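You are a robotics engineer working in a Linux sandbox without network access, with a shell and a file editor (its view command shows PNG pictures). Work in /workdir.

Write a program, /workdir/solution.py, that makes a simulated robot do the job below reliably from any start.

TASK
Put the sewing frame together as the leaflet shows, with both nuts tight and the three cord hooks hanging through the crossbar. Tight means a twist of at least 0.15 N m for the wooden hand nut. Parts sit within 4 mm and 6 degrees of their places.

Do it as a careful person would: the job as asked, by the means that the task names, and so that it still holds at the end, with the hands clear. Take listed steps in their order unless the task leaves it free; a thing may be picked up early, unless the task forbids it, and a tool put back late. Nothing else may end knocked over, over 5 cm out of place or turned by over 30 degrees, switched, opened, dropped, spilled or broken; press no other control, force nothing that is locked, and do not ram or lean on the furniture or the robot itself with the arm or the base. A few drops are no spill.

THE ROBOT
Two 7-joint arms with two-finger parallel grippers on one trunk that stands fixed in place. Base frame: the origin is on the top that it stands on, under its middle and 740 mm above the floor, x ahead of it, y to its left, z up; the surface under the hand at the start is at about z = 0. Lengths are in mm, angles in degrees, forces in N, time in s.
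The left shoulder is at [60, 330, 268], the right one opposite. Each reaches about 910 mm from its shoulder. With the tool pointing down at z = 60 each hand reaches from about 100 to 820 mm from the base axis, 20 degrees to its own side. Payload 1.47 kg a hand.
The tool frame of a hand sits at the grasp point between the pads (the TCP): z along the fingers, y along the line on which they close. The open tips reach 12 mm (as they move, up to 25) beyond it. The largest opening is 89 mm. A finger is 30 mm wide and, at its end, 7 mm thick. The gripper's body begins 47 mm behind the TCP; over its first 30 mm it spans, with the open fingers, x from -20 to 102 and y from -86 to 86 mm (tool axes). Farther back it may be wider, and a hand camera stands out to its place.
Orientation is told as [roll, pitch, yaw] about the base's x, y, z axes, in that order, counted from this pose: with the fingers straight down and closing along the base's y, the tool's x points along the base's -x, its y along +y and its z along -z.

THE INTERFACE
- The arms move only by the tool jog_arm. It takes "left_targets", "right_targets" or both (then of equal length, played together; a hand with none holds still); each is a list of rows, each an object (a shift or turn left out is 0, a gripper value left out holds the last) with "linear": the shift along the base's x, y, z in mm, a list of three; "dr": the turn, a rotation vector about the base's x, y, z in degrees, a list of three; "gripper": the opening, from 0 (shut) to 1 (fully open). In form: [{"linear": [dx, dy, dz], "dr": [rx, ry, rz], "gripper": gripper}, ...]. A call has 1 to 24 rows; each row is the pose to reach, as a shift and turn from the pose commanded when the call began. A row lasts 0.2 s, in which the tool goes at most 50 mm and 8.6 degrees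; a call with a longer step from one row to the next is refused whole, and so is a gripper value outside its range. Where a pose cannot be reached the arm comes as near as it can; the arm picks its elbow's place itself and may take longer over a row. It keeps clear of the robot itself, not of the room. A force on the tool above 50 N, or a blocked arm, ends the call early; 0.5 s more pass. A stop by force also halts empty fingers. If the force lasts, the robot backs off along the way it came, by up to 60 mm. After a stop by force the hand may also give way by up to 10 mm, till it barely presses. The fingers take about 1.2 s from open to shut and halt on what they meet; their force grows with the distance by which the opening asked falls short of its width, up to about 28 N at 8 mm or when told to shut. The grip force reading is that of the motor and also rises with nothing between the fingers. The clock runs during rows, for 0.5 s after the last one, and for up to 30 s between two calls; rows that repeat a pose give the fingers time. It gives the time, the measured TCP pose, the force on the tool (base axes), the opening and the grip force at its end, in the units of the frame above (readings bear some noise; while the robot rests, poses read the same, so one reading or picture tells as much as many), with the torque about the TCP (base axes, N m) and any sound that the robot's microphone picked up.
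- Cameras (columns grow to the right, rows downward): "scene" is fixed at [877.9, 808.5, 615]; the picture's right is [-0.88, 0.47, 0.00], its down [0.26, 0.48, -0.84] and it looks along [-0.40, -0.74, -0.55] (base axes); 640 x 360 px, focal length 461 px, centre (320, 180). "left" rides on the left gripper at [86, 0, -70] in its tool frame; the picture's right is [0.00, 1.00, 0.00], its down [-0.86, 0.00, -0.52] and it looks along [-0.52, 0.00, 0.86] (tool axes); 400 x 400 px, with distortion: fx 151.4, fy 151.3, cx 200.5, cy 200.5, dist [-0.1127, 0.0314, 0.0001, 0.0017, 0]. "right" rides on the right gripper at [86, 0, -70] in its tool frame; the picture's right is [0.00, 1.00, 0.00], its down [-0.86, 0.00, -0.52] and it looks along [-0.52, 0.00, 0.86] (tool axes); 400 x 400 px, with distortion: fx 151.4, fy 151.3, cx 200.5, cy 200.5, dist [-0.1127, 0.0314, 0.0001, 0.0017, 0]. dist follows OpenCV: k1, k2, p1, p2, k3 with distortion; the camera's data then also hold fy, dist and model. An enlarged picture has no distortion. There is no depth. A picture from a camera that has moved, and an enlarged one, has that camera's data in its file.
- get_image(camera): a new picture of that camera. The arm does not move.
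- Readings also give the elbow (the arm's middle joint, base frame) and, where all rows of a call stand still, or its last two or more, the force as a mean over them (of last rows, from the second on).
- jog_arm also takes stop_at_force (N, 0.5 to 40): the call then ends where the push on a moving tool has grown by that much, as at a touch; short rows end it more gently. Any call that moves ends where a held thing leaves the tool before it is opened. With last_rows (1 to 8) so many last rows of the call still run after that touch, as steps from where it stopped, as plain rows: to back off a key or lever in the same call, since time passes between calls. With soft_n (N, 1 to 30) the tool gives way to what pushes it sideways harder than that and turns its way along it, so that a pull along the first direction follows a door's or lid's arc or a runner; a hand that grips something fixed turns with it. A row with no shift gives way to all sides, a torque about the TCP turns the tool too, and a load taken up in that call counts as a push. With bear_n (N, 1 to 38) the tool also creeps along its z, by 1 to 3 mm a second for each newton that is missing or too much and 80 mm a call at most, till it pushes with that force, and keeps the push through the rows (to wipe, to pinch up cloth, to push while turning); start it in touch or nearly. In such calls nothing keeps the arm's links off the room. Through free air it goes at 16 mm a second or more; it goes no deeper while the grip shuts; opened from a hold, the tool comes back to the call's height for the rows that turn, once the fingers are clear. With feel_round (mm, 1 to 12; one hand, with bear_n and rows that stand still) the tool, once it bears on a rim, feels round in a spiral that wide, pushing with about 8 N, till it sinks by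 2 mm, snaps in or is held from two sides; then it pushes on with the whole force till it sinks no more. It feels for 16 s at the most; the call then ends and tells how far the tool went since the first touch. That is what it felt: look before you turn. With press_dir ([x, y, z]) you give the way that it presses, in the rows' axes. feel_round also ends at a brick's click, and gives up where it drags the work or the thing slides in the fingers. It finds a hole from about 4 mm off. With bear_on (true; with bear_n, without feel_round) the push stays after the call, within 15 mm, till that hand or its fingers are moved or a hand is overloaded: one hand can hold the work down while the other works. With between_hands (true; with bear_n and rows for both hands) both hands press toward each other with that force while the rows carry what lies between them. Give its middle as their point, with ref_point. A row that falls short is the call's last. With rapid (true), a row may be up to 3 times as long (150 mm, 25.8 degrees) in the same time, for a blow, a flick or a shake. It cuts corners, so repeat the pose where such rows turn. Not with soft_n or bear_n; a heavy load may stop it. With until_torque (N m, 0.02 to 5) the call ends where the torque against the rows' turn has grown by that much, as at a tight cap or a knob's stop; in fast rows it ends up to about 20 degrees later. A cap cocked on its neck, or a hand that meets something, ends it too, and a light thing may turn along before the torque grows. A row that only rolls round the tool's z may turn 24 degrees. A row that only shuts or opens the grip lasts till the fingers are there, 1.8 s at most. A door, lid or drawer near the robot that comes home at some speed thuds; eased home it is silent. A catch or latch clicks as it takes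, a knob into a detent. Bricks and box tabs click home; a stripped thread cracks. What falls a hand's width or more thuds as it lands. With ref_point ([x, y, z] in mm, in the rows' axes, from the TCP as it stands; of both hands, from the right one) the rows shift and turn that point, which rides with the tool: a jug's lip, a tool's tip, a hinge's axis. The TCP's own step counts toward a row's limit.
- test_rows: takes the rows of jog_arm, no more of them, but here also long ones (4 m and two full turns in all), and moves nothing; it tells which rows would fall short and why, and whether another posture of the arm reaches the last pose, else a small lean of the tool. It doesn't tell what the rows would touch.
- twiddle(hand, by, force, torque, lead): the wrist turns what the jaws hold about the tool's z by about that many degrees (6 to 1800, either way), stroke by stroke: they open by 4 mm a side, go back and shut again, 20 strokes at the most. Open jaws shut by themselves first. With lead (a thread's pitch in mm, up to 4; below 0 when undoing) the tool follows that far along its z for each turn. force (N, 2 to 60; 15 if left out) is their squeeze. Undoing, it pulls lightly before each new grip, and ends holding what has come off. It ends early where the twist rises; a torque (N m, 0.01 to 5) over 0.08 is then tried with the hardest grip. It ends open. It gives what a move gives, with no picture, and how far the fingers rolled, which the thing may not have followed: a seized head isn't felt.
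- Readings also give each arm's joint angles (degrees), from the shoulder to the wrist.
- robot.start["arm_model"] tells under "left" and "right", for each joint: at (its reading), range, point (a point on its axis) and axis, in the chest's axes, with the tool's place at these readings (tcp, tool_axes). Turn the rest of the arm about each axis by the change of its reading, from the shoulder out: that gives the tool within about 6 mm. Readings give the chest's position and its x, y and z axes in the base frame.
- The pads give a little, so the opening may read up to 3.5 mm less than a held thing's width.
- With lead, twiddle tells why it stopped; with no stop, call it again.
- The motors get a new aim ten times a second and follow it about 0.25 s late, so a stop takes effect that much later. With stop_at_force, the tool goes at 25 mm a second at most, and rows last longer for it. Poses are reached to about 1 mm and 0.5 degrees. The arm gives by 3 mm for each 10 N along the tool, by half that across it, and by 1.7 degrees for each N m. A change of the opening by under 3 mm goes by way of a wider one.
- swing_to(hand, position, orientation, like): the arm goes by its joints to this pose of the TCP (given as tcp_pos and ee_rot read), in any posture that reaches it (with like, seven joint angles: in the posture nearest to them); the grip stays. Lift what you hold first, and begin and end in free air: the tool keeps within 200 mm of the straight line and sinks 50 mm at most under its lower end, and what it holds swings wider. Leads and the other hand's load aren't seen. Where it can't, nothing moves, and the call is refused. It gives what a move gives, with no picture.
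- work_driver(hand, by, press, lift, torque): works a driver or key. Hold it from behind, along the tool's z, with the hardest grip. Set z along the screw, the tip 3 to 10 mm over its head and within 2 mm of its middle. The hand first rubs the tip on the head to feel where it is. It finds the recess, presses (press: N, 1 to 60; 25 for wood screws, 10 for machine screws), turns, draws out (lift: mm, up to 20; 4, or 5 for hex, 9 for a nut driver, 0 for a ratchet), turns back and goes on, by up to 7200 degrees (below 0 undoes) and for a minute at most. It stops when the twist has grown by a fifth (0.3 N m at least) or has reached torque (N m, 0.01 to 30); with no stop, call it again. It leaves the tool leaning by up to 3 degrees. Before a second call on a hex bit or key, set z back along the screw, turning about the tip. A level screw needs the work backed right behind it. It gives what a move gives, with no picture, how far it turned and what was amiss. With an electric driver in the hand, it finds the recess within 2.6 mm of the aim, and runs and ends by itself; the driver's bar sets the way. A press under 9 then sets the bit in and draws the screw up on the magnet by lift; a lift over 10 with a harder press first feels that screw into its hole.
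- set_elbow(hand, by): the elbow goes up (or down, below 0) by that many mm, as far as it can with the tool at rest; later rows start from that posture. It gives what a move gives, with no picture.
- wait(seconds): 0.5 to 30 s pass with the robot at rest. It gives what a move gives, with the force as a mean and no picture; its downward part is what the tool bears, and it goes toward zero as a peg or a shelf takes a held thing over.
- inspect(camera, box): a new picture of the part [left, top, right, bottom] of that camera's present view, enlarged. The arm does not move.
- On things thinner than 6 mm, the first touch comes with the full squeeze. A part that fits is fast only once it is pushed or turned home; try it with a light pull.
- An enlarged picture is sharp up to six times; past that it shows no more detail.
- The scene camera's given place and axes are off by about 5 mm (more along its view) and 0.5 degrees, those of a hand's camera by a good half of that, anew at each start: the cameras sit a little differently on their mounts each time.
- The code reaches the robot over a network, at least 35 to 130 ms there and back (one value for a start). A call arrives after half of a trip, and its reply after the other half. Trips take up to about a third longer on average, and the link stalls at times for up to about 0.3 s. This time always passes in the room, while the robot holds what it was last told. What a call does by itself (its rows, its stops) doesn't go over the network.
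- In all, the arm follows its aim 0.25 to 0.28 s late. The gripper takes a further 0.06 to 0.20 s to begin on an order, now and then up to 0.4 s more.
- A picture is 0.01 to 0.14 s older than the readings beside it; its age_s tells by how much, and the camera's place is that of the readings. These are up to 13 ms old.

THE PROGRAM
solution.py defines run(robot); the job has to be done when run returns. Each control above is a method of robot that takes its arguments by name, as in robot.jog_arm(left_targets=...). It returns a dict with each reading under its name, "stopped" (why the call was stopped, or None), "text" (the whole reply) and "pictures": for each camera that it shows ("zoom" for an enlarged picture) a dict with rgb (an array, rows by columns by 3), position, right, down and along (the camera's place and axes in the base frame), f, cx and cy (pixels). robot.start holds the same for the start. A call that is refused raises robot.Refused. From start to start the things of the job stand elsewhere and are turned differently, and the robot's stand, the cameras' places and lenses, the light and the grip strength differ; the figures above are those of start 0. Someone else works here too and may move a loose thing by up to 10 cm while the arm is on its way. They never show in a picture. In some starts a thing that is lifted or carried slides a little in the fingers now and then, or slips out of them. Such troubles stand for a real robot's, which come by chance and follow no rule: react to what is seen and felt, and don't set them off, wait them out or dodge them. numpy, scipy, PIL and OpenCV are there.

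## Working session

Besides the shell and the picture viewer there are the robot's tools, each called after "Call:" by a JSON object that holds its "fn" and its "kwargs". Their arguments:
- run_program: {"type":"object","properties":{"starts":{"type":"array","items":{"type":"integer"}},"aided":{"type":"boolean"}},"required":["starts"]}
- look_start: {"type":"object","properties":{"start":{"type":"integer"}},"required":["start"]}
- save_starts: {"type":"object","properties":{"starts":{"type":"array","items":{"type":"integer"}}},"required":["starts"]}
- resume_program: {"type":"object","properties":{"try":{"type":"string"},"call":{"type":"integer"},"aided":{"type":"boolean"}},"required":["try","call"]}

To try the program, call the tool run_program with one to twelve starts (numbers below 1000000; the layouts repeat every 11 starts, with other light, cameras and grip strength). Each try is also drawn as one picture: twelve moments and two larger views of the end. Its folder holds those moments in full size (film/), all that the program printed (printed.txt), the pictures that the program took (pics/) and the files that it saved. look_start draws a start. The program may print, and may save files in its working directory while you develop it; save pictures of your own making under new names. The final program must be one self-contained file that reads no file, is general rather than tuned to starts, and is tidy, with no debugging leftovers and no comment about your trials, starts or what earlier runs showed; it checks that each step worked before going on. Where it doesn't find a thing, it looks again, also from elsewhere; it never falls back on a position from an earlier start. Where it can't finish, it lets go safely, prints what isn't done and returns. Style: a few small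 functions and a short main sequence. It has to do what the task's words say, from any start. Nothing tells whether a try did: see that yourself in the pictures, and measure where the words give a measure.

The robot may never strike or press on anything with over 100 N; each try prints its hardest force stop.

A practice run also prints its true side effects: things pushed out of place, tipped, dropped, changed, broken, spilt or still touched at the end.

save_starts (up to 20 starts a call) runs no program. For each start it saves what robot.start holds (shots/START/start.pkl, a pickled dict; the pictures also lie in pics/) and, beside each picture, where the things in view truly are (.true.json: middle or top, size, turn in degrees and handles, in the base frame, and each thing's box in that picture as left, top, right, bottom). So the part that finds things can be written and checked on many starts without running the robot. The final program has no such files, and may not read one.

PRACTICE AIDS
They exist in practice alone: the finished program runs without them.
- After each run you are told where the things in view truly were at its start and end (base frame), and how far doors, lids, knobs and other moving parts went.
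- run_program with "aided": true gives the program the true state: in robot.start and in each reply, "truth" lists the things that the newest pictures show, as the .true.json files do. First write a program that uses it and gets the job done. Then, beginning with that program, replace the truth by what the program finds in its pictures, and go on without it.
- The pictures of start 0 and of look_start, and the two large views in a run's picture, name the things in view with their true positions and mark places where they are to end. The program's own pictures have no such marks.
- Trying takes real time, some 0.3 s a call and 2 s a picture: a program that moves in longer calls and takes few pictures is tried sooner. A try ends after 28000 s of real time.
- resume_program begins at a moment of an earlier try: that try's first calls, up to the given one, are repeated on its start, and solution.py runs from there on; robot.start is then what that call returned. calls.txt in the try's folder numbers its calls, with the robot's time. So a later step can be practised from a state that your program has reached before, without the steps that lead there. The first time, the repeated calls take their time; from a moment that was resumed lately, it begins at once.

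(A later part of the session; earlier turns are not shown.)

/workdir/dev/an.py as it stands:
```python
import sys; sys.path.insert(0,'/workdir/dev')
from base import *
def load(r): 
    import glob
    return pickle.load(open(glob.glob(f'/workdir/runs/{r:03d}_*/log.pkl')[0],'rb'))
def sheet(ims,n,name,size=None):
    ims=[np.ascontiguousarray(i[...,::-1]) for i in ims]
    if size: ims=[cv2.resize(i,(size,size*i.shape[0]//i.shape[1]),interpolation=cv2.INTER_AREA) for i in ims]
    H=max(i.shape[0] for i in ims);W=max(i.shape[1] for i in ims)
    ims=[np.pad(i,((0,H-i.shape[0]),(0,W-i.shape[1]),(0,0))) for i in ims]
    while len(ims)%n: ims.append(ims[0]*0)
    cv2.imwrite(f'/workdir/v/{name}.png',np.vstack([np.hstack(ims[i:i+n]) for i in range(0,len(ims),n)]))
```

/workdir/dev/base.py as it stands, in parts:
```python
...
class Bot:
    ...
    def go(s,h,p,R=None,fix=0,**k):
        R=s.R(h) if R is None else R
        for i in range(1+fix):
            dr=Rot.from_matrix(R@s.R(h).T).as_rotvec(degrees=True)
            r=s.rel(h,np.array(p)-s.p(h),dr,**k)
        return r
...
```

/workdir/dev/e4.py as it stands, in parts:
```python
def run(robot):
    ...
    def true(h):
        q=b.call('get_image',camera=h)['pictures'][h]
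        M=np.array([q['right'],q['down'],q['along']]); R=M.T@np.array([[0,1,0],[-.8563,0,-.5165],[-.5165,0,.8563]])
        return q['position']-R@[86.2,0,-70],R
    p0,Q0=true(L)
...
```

View /workdir/v/a.png

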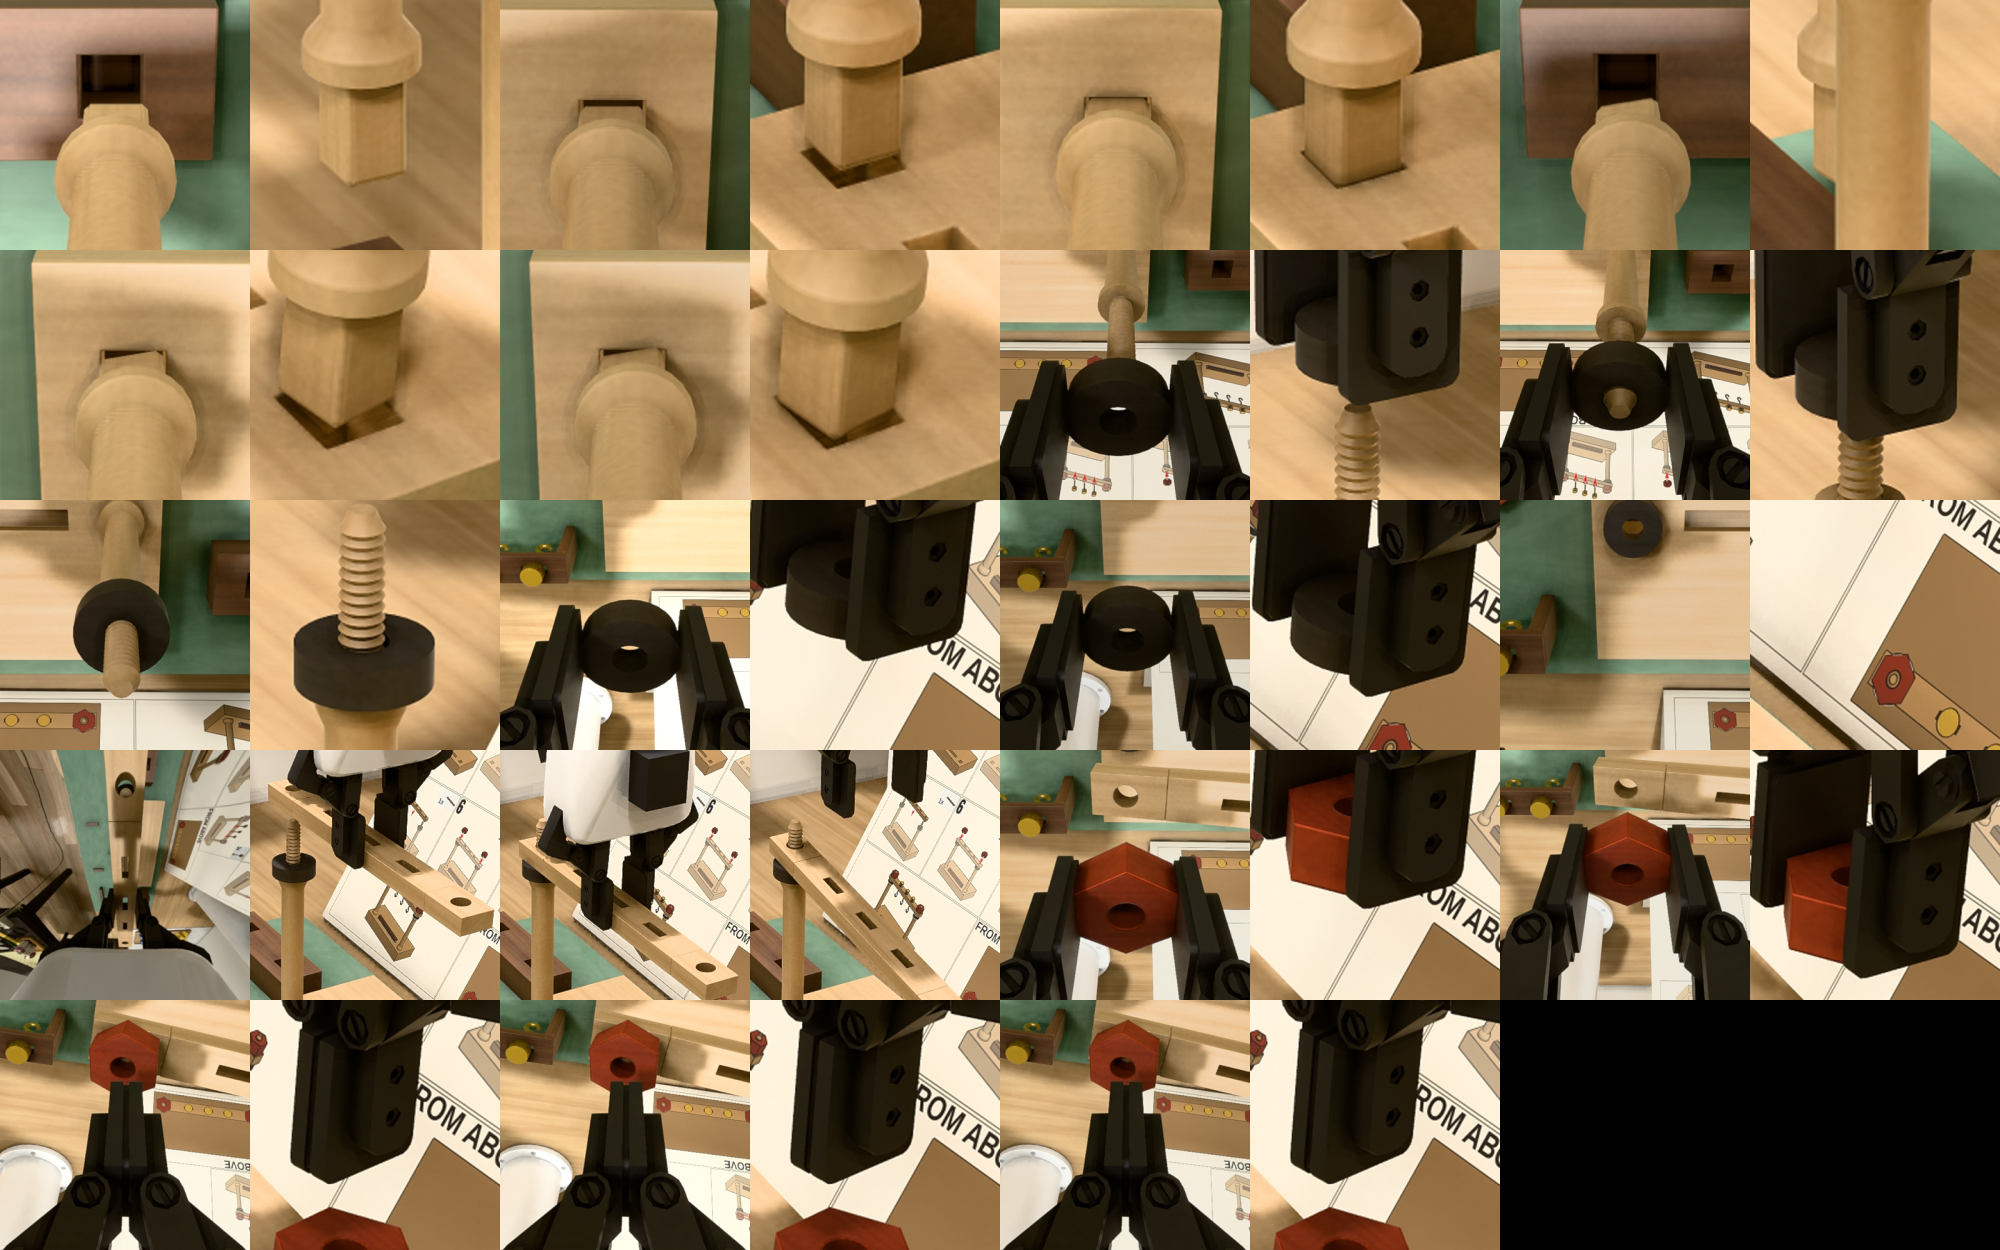

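```bash
cd /workdir/dev; cat > p1_vision.py <<'EOF'
"""Assemble the sewing frame in the leaflet's order, guided by the hand cameras and by touch.

Lengths are in mm and angles in degrees. A pose is a 4 x 4 matrix. A part's own frame has its
origin in the middle of its underside, z up and y along its length.
"""
from dataclasses import dataclass, field
from itertools import product
from typing import Callable

import cv2
import numpy as np
from numpy.linalg import inv, norm
from scipy import ndimage, optimize
from scipy.spatial.transform import Rotation

UP = np.array([0.0, 0.0, 1.0])


# ---------------------------------------------------------------- poses

def pose(xyz=(0, 0, 0), yaw=0.0, pitch=0.0, roll=0.0):
    T = np.eye(4)
    T[:3, :3] = Rotation.from_euler("xyz", [roll, pitch, yaw], degrees=True).as_matrix()
    T[:3, 3] = xyz
    return T


def tool_pose(xyz, yaw, pitch=0.0, roll=0.0):
    """A hand's pose from its readings; the fingers point down when pitch and roll are 0."""
    return pose(xyz, yaw, pitch, roll) @ np.diag([-1.0, 1.0, -1.0, 1.0])


def nudged(T, step):
    """T shifted by step[:3] and turned about its origin by step[3:], both in the outer axes."""
    out = T.copy()
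    out[:3, :3] = Rotation.from_rotvec(step[3:], degrees=True).as_matrix() @ T[:3, :3]
    out[:3, 3] += step[:3]
    return out


def step_to(A, B):
    """The step that nudges pose A onto pose B."""
    turn = Rotation.from_matrix(B[:3, :3] @ A[:3, :3].T).as_rotvec(degrees=True)
    return np.r_[B[:3, 3] - A[:3, 3], turn]


def raised(T, height):
    return pose(UP * height) @ T


def placed(T, points):
    return np.asarray(points, float) @ T[:3, :3].T + T[:3, 3]


def yaw_of(T):
    return np.degrees(np.arctan2(-T[0, 1], T[1, 1]))


def wrapped(angle, period=360.0):
    return (angle + period / 2) % period - period / 2


def unit(v):
    return v / np.maximum(norm(v, axis=-1, keepdims=True), 1e-9)


# ---------------------------------------------------------------- edge models of the parts
# A model has one row for each sample of an edge: point, tangent, the normals of the two faces
# that meet there, and a flag for smooth surfaces, which show an edge only as an outline.

def edge(a, b, face, other, smooth=0, gap=3.0):
    a, b = np.array(a, float), np.array(b, float)
    count = max(1, round(norm(b - a) / gap))
    share = (np.arange(count) + 0.5) / count
    rest = np.r_[unit(b - a), face, other, smooth]
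    return np.c_[a + np.outer(share, b - a), np.tile(rest, (count, 1))]


def rectangle(dx, dy, x=0.0, y=0.0):
    return np.array([(1, 1), (-1, 1), (-1, -1), (1, -1)]) * [dx / 2, dy / 2] + [x, y]


def polygon(radius, sides, y=0.0):
    angle = np.arange(sides) * 2 * np.pi / sides
    return radius * np.c_[np.cos(angle), np.sin(angle)] + [0, y]


def circle(radius, y=0.0):
    sides = int(16 + 2 * radius)
    return polygon(radius / np.cos(np.pi / sides), sides, y)


def rim(corners, z, face=UP, gap=3.0):
    """A level outline, between a level face and the walls round it."""
    return np.vstack([edge([*a, z], [*b, z], face, unit(np.r_[b[1] - a[1], a[0] - b[0], 0]), gap=gap)
                      for a, b in zip(corners, np.roll(corners, -1, axis=0))])


def hole(corners, z, gap=2.0):
    rows = rim(corners, z, gap=gap)
    rows[:, 9:12] = UP
    return rows


def ridges(corners, low, high):
    """The upright edges of a prism."""
    walls = rim(corners, 0, gap=np.inf)[:, 9:12]
    return np.vstack([edge([*c, low], [*c, high], walls[i - 1], walls[i]) for i, c in enumerate(corners)])


def tube(a, b, radius, gap=3.0):
    """A round rod whose axis is square to x."""
    side = np.cross(unit(np.subtract(b, a)), [1, 0, 0])
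    ring = [c * np.array([1, 0, 0]) + s * side for c, s in polygon(1, 72)]
    return np.vstack([edge(a + radius * ring[i - 1], b + radius * ring[i - 1], ring[i - 2] + ring[i - 1],
                           ring[i - 1] + ring[i], 1, gap) for i in range(len(ring))])


def is_wood(r, g, b):
    return 1.02 * g < r < 1.6 * g and b < 0.95 * g


def is_brown(r, g, b):
    return r > 1.08 * g


def is_red(r, g, b):
    return r > 1.5 * g and b > 0.4 * g


def is_black(r, g, b):
    return max(r, g, b) < 1.25 * min(r, g, b) + 12 and g < 1.08 * r + 2


def is_brass(r, g, b):
    return r < 1.45 * g and (b < 0.55 * g or g > 225)


@dataclass(eq=False)
class Kind:
    name: str
    size: tuple             # the box round it
    rest: float             # height of its underside where it is laid out
    period: float           # turn after which it looks the same from above, 0 if round
    top: np.ndarray         # level edges that are seen from above
    tint: Callable          # test of its colour ...
    probes: list            # ... at these points
    sides: list = field(default_factory=list)   # further edges

    def __post_init__(self):
        self.edges = np.vstack([self.top, *self.sides])


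BOARD_TOP, BED_TOP = 12.0, 36.0
ROW_X, POST_Y, SLOT_Y = 35.0, 112.0, 50.0       # the bed's row of holes, the crossbar's slots
GROOVE_DEPTH, TENON, SHOULDER, POST_LENGTH, PITCH = 9.0, 28.0, 163.5, 210.0, 3.0
COLLAR_HEIGHT, BAR_HEIGHT, NUT_HEIGHT, HOOK_DROP, HOOK_LENGTH = 11.0, 14.0, 16.0, 49.0, 61.0
HEXAGON = polygon(33.9 / np.sqrt(3), 6)
HOOK_WIRE = [(0, y, z) for y, z in [(0, 49), (0, 18), (4.6, 13.4), (6.5, 8.6), (4.6, 3.8), (0, 1.8),
                                    (-4.6, 3.8), (-6.5, 8.6)]]

BED = Kind("frame bed", (130, 274, BED_TOP), BOARD_TOP, 360,
           np.vstack([rim(rectangle(130, 274), BED_TOP, gap=6),
                      hole(rectangle(12.9, 159.2, ROW_X), BED_TOP, gap=5),
                      *[hole(rectangle(16.4, 16.4, ROW_X, y), BED_TOP) for y in (-POST_Y, POST_Y)]]),
           is_wood, [(x, y, BED_TOP) for x in (-40, 0) for y in (-100, 0, 100)])
STRIP = Kind("fence strip", (12, 158, 22), BOARD_TOP, 180,
             np.vstack([rim(rectangle(11.7, 157.4), 22, gap=4),
                        *[edge((-4, y, 22), (4, y, 22), UP, UP, gap=1.2) for y in (-78.7, 78.7)]]),
             is_brown, [(0, y, 22) for y in (-70, -35, 0, 35, 70)])
POST = Kind("upright", (28, 28, POST_LENGTH), 16.0, 0,
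            np.vstack([rim(circle(3.5), POST_LENGTH), rim(circle(12), SHOULDER), rim(circle(14), TENON + 3)]),
            is_wood, [(0, 0, z) for z in (50, 80, 110, 140, 170, 200)],
            [tube((0, 0, 45), (0, 0, 145), 9.5, 5), tube((0, 0, 168), (0, 0, 203), 5.7)])
COLLAR = Kind("collar", (36, 36, COLLAR_HEIGHT), BOARD_TOP, 0,
              np.vstack([rim(circle(18), COLLAR_HEIGHT), hole(circle(6.5), COLLAR_HEIGHT)]),
              is_black, [(*p, COLLAR_HEIGHT) for p in polygon(12, 6)], [rim(circle(18), 0, -UP)])
BAR = Kind("crossbar", (26, 262, BAR_HEIGHT), 20.0, 180,
           np.vstack([rim(rectangle(26, 262), BAR_HEIGHT, gap=5),
                      *[hole(circle(6.65, y), BAR_HEIGHT) for y in (-POST_Y, POST_Y)],
                      *[hole(rectangle(6.6, 22.4, 0, y), BAR_HEIGHT, 2.5) for y in (-SLOT_Y, 0, SLOT_Y)]]),
           is_wood, [(0, y, BAR_HEIGHT) for y in (-125, -80, -25, 25, 80, 125)])
NUT = Kind("hand nut", (39, 34, NUT_HEIGHT), BOARD_TOP, 60,
           np.vstack([rim(HEXAGON, NUT_HEIGHT, gap=2.5), hole(circle(6.3), NUT_HEIGHT)]),
           is_red, [(*p, NUT_HEIGHT) for p in polygon(12, 6)],
           [rim(HEXAGON, 0, -UP), ridges(HEXAGON, 0, NUT_HEIGHT)])
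HOOK = Kind("cord hook", (20, 20, HOOK_LENGTH), 27.0, 0, rim(circle(9.8), HOOK_LENGTH),
            is_brass, [(*p, HOOK_LENGTH) for p in polygon(6, 6)],
            [rim(circle(9.8), HOOK_DROP, -UP), tube((0, 0, HOOK_DROP), (0, 0, HOOK_LENGTH), 10, 2)])


# ---------------------------------------------------------------- seeing

class View:
    """A picture from a hand's camera. `mount` is the camera's error: a step in its own axes."""

    def __init__(self, picture, mount, tool, opening):
        self.picture, self.mount, self.tool, self.opening = picture, mount, tool, opening
        self.rgb = picture["rgb"].astype(np.float32)
        self.told = camera_pose(picture)

    def camera(self):
        return self.told @ nudged(np.eye(4), self.mount)

    def project(self, points):
        p, local = self.picture, placed(inv(self.camera()), points)
        xy = local[..., :2] / np.maximum(local[..., 2:], 1.0)
        return lens(p, xy) - 0.5

    def scale(self, point):
        """Pixels for each mm at this point."""
        return self.picture["f"] / max(placed(inv(self.camera()), point)[2], 20.0)

    def shows(self, points, margin=3):
        """Which points lie in the picture and are not behind the hand itself."""
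        uv = self.project(points)
        inside = np.all((uv > margin) & (uv < np.array(self.rgb.shape[1::-1]) - 1 - margin), axis=-1)
        eye, ends = placed(inv(self.tool), self.camera()[:3, 3]), placed(inv(self.tool), points)
        ray, half = ends - eye + 1e-6, self.opening / 2
        for low, high in [((-16, half, -25), (16, half + 14, 26)), ((-16, -half - 14, -25), (16, -half, 26)),
                          ((-20, half + 4, -47), (20, half + 45, -12)), ((-20, -half - 45, -47), (20, -half - 4, -12)),
                          ((-40, -90, -200), (40, 90, -44))]:
            a, b = (np.array(low) - eye) / ray, (np.array(high) - eye) / ray
            enter, leave = np.minimum(a, b).max(axis=-1), np.maximum(a, b).min(axis=-1)
            inside &= ~((enter < leave) & (enter < 1) & (leave > 0))
        return inside

    def visible(self, edges, T):
        """The rows of a model that can be seen with the part at pose T."""
        ray = placed(inv(T), self.camera()[:3, 3]) - edges[:, :3]
        one, two = (ray * edges[:, 6:9]).sum(axis=1) > 0, (ray * edges[:, 9:12]).sum(axis=1) > 0
        edges = edges[np.where(edges[:, 12] > 0, one != two, one | two)]
        return edges[self.shows(placed(T, edges[:, :3]))]

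    def sample(self, uv, image=None):
        """Values of the picture, or of a map of it, at these pixels."""
        image = self.rgb if image is None else image
        flat = uv.reshape(-1, 2).astype(np.float32)
        grid = np.pad(flat, ((0, -len(flat) % 512 or 512), (0, 0))).reshape(-1, 512, 2)
        values = cv2.remap(image, grid, None, cv2.INTER_LINEAR, borderMode=cv2.BORDER_REPLICATE)
        return values.reshape(-1, image.shape[2])[:len(flat)].reshape(*uv.shape[:-1], -1)


def camera_pose(picture):
    T = pose(picture["position"])
    T[:3, :3] = Rotation.from_matrix(np.c_[picture["right"], picture["down"], picture["along"]]).as_matrix()
    return T


def lens(picture, xy):
    """Pixels for directions x / z, y / z in a camera's axes."""
    if picture.get("dist") is not None:
        k1, k2, p1, p2, k3 = picture["dist"]
        x, y = xy[..., :1], xy[..., 1:]
        r2 = x * x + y * y
        skew = np.concatenate([2 * p1 * x * y + p2 * (r2 + 2 * x * x), p1 * (r2 + 2 * y * y) + 2 * p2 * x * y], -1)
        xy = xy * (1 + r2 * (k1 + r2 * (k2 + r2 * k3))) + skew
    return xy * picture["f"] + [picture["cx"], picture["cy"]]


def edge_field(rgb, blur):
    """Each pixel's edge direction as a doubled angle, of length near 1 on any clear edge."""
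    image = cv2.GaussianBlur(np.log(rgb + 15), (0, 0), blur)
    gx, gy = [cv2.Sobel(image, cv2.CV_32F, dx, 1 - dx) * (blur / 8) for dx in (1, 0)]
    xx, yy, xy = (gx * gx).sum(axis=2), (gy * gy).sum(axis=2), (gx * gy).sum(axis=2)
    return np.dstack([yy - xx, -2 * xy]) / (xx + yy + 0.05 ** 2)[..., None]


def doubled(direction):
    x, y = np.moveaxis(unit(direction), -1, 0)
    return np.stack([x * x - y * y, 2 * x * y], axis=-1)


def trace(view, edges, T, reach):
    """Follow a model's visible edges in the picture, up to `reach` mm from where they are expected.

    Gives the model's points, the pixels found, the normals there and which points showed an edge.
    """
    edges = view.visible(edges, T)
    points = edges[:, :3]
    if not len(points):
        return points, np.zeros((0, 2)), np.zeros((0, 2)), np.zeros(0, bool)
    uv = view.project(placed(T, points))
    along = unit(view.project(placed(T, points + 0.1 * edges[:, 3:6])) - uv)
    across = along[:, ::-1] * [-1, 1]
    band = max(reach * view.scale(placed(T, points.mean(axis=0))), 1.5)
    offsets = np.arange(-band - 3, band + 3.01, 0.25)
    line = uv[:, None] + offsets[:, None] * across[:, None]
    profile = np.mean([view.sample(line + k * along[:, None]) for k in (-1.5, 0, 1.5)], axis=0)
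    slope = norm(ndimage.gaussian_filter1d(profile, 3.5, axis=1, order=1), axis=2) * 4
    strength = slope / (2.0 + 0.015 * profile.mean(axis=2))
    peak = (slope == ndimage.maximum_filter1d(slope, 7, axis=1)) & (abs(offsets) <= band) & (strength > 0.8)
    merit = peak * strength / (strength + 3) * np.exp(-(offsets / band) ** 2)
    return points, uv + offsets[merit.argmax(axis=1), None] * across, across, merit.max(axis=1) > 0


def misses(view, T, traced):
    points, found, across, seen = traced
    return ((view.project(placed(T, points[seen])) - found[seen]) * across[seen]).sum(axis=1)


def agreement(views, edges, T):
    """The share of a model's visible edges that the pictures bear out."""
    seen = np.concatenate([trace(view, edges, T, 0.4)[3] for view in views])
    return seen.sum() / max(len(seen), 15)


def refine(views, edges, T, spread, reaches=(2.5, 1.2, 0.6, 0.4), axes=np.eye(4)):
    """Fit a model's pose to the pictures; `spread` is how far each step in `axes` may plausibly go."""
    spread, start = np.array(spread, float), inv(axes) @ T
    free, step = spread > 0, np.zeros(6)

    def moved(values):
        step[free] = values
        return axes @ nudged(start, step)

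    def errors(values):
        at = moved(values)
        return np.concatenate([misses(view, at, t) for view, t in zip(views, traces)] + [values / spread[free]])

    for reach in reaches:
        traces = [trace(view, edges, T, reach) for view in views]
        T = moved(optimize.least_squares(errors, step[free], loss="soft_l1", f_scale=0.5, max_nfev=12).x)
    return T


def best_of(views, edges, poses, blur=1.0):
    """The one of many nearby poses whose edges, blurred by so many mm, match the pictures best."""
    poses, total, count = np.array(poses), 0.0, 1
    middle = poses[len(poses) // 2]
    for view in views:
        rows = view.visible(edges, middle)
        if not len(rows):
            continue
        rows = rows[::len(rows) // 150 + 1]
        strokes = edge_field(view.rgb, max(1.0, blur * view.scale(placed(middle, rows[:, :3].mean(axis=0)))))
        uv, ahead = [view.project(np.einsum("nij,kj->nki", poses[:, :3, :3], p) + poses[:, None, :3, 3])
                     for p in (rows[:, :3], rows[:, :3] + 0.1 * rows[:, 3:6])]
        total = total + (view.sample(uv, strokes) * doubled(ahead - uv)).sum(axis=(1, 2))
        count += len(rows)
    return poses[np.argmax(total / count)] if count > 1 else middle


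def has_tint(views, kind, T):
    points = placed(T, kind.probes)
    votes = [kind.tint(*rgb) for view in views for rgb in view.sample(view.project(points))[view.shows(points)]]
    return len(votes) > 1 and np.mean(votes) >= 0.6


def sweep(view, kind, z, centre, half, cell=1.5):
    """Likely poses of a kind of part, standing level at height z within a square, the best first."""
    ticks = np.arange(-half, half + cell, cell)
    xs, ys = np.meshgrid(centre[0] + ticks, centre[1] + ticks)
    fields = {}
    for level in np.unique(kind.top[:, 2]):
        points = np.dstack([xs, ys, np.full_like(xs, z + level)])
        smooth = cv2.GaussianBlur(view.rgb, (0, 0), max(0.3, 0.4 * cell * view.scale([*centre[:2], z + level])))
        fields[level] = edge_field(view.sample(view.project(points), smooth), 0.9) * view.shows(points)[..., None]
    radius = int(norm(kind.top[:, :2], axis=1).max() / cell) + 2
    turns = np.arange(0, kind.period, 120 / radius) if kind.period else [0.0]
    best, best_turn = np.full(xs.shape, -1.0), np.zeros(xs.shape)
    for turn in turns:
        score = 0.0
        for level, strokes in fields.items():
            rows, spin = kind.top[kind.top[:, 2] == level], pose(yaw=turn)
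            column, row = np.round(placed(spin, rows[:, :3])[:, :2] / cell + radius).astype(int).T
            stamp = np.zeros((2 * radius + 1, 2 * radius + 1, 2), np.float32)
            np.add.at(stamp, (row, column), doubled(placed(spin, rows[:, 3:6])[:, :2]) / len(kind.top))
            for c in (0, 1):
                score = score + cv2.filter2D(strokes[..., c].copy(), -1, stamp[..., c].copy(),
                                             borderType=cv2.BORDER_CONSTANT)
        best_turn[score > best] = turn
        best = np.maximum(best, score)
    peaks = np.argwhere((best == ndimage.maximum_filter(best, 9)) & (best > 0.25))
    peaks = sorted(map(tuple, peaks), key=lambda at: -best[at])
    return [(best[at], pose([xs[at], ys[at], z], best_turn[at])) for at in peaks[:25]]
EOF
cat > t1.py <<'EOF'
from an import load,sheet
from p1_vision import *
import time
np.set_printoptions(precision=2,suppress=True,linewidth=200)
NOM=pose([86.2,0,-70]); NOM[:3,:3]=np.array([[0,1,0],[-.8563,0,-.5165],[-.5165,0,.8563]]).T
FIX={'left':np.array([.51,-3.36,-1.79,.01,-.21,-.25]),'right':np.array([2.16,-4.63,3.55,.05,.14,.05])}
def mk(e): return View(e['pic'],FIX[e['hand']],camera_pose(e['pic'])@inv(NOM),e['st'][e['hand']+'_width'])
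def draw(v,edges,T,k=1):
    im=cv2.resize(v.picture['rgb'],None,fx=k,fy=k,interpolation=cv2.INTER_CUBIC)
    pts,f,a,seen=trace(v,edges,T,.4)
    for u,s in zip(v.project(placed(T,pts)),seen): cv2.circle(im,(int((u[0]+.5)*k*16-8),int((u[1]+.5)*k*16-8)),14,(0,0,255) if s else (255,0,255),-1,cv2.LINE_AA,4)
    return im
if __name__=='__main__':
  L=load(4)
  for i,kind,c,half in[(10,BED,(420,127),200),(10,BAR,(500,127),200),(10,STRIP,(500,127),200),(12,STRIP,(500,372),120),(12,NUT,(500,372),120),(12,COLLAR,(500,372),120),(13,HOOK,(353,372),90),(14,POST,(388,-118),120),(15,POST,(388,-118),120),(17,COLLAR,(513,-118),90),(17,NUT,(513,-118),90)]+[(0,k,(450,250),250) for k in(BED,BAR,STRIP,NUT,HOOK,COLLAR)]:
    v=mk(L[i]); t=time.time()
    C=sweep(v,kind,kind.rest,c,half); t1=time.time()-t
    print(i,L[i]['tag'],kind.name,len(C),round(t1,2))
    for s,T in [c for c in C if has_tint([v],kind,c[1])][:4]:
        t=time.time(); T2=refine([v],kind.top,T,[5,5,0,0,0,5 if kind.period else 0])
        print('    ',round(s,2),T2[:3,3],round(yaw_of(T2),2),round(agreement([v],kind.top,T2),2),round(agreement([v],kind.edges,T2),2),round(time.time()-t,2))
EOF
python3 t1.py
```

```text
10 bed frame bed 25 3.29
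     0.91 [397.72 127.29  12.  ] -0.01 1.0 1.0 0.02
     0.55 [397.75 110.63  12.  ] -0.01 0.69 0.69 0.02
     0.55 [397.75 143.78  12.  ] -0.02 0.7 0.7 0.02
     0.51 [397.78 168.09  12.  ] -0.02 0.58 0.58 0.02
10 bed crossbar 25 1.26
     0.88 [537.71 127.3   20.  ] 0.0 1.0 1.0 0.02
     0.45 [537.73  77.15  20.  ] 0.04 0.74 0.74 0.02
     0.45 [537.69 177.39  20.  ] 0.02 0.74 0.74 0.02
     0.41 [448.01 139.51  20.  ] 0.82 0.43 0.43 0.02
10 bed fence strip 25 0.55
     0.89 [428.75 123.65  12.  ] 0.04 0.99 0.99 0.01
     0.79 [428.74 131.8   12.  ] 0.03 0.92 0.92 0.01
     0.69 [428.52 156.92  12.  ] 0.35 0.81 0.81 0.01
     0.69 [429.28  97.85  12.  ] 0.77 0.72 0.72 0.01
12 strip fence strip 16 0.33
     0.85 [537.83 372.27  12.  ] 0.03 1.0 1.0 0.02
     0.76 [549.33 377.46  12.  ] -0.0 0.73 0.73 0.01
     0.45 [537.82 410.88  12.  ] 0.09 0.81 0.81 0.01
     0.44 [612.42 379.44  12.  ] 0.06 0.96 0.96 0.01
12 strip hand nut 6 0.04
     0.87 [452.65 332.34  12.  ] -0.37 1.0 0.97 0.02
     0.86 [452.79 412.26  12.  ] 0.21 0.99 0.92 0.01
12 strip collar 6 0.02
13 hooks cord hook 8 0.01
14 up upright 4 0.07
     0.43 [ 387.3 -157.5   16. ] -0.0 0.81 0.88 0.02
     0.4 [387.64 -77.6   16.  ] -0.0 0.8 0.86 0.01
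15 up upright 2 0.06
     0.5 [ 388.95 -157.19   16.  ] -0.0 0.83 0.89 0.02
     0.43 [388.69 -77.42  16.  ] -0.0 0.86 0.9 0.01
17 collars collar 2 0.01
     0.78 [512.7  -77.69  12.  ] -0.0 1.0 0.96 0.01
17 collars hand nut 2 0.03
0 top frame bed 25 3.78
     0.81 [397.07 126.84  12.  ] -0.09 1.0 1.0 0.02
     0.52 [397.12 110.33  12.  ] -0.05 0.7 0.7 0.02
     0.48 [397.06  86.77  12.  ] 0.0 0.68 0.68 0.02
     0.48 [397.11 168.31  12.  ] -0.1 0.74 0.74 0.02
0 top crossbar 25 1.65
     0.87 [537.16 126.59  20.  ] -0.1 1.0 1.0 0.02
     0.46 [537.07  76.44  20.  ] -0.05 0.67 0.67 0.02
     0.45 [537.19 176.43  20.  ] -0.03 0.74 0.74 0.02
     0.42 [537.17 113.49  20.  ] 179.9 0.8 0.8 0.02
0 top fence strip 25 0.79
     0.84 [429.84 123.64  12.  ] 0.11 1.0 1.0 0.02
     0.67 [538.8  372.86  12.  ] 0.04 0.95 0.95 0.02
     0.65 [430.04  90.03  12.  ] 0.4 0.89 0.89 0.02
     0.64 [429.78 148.32  12.  ] 0.14 0.89 0.89 0.02
0 top hand nut 20 0.16
     0.77 [452.28 412.49  12.  ] -0.13 1.0 0.95 0.02
     0.73 [452.73 331.99  12.  ] 0.24 1.0 0.95 0.02
0 top cord hook 25 0.1
     0.88 [353.01 416.9   27.  ] -0.0 1.0 0.84 0.01
     0.85 [352.97 327.15  27.  ] -0.0 1.0 0.83 0.01
     0.81 [434.59  48.33  27.  ] -0.0 0.66 0.48 0.02
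     0.7 [352.58 372.27  27.  ] -0.0 1.0 0.88 0.01
0 top collar 17 0.1
```

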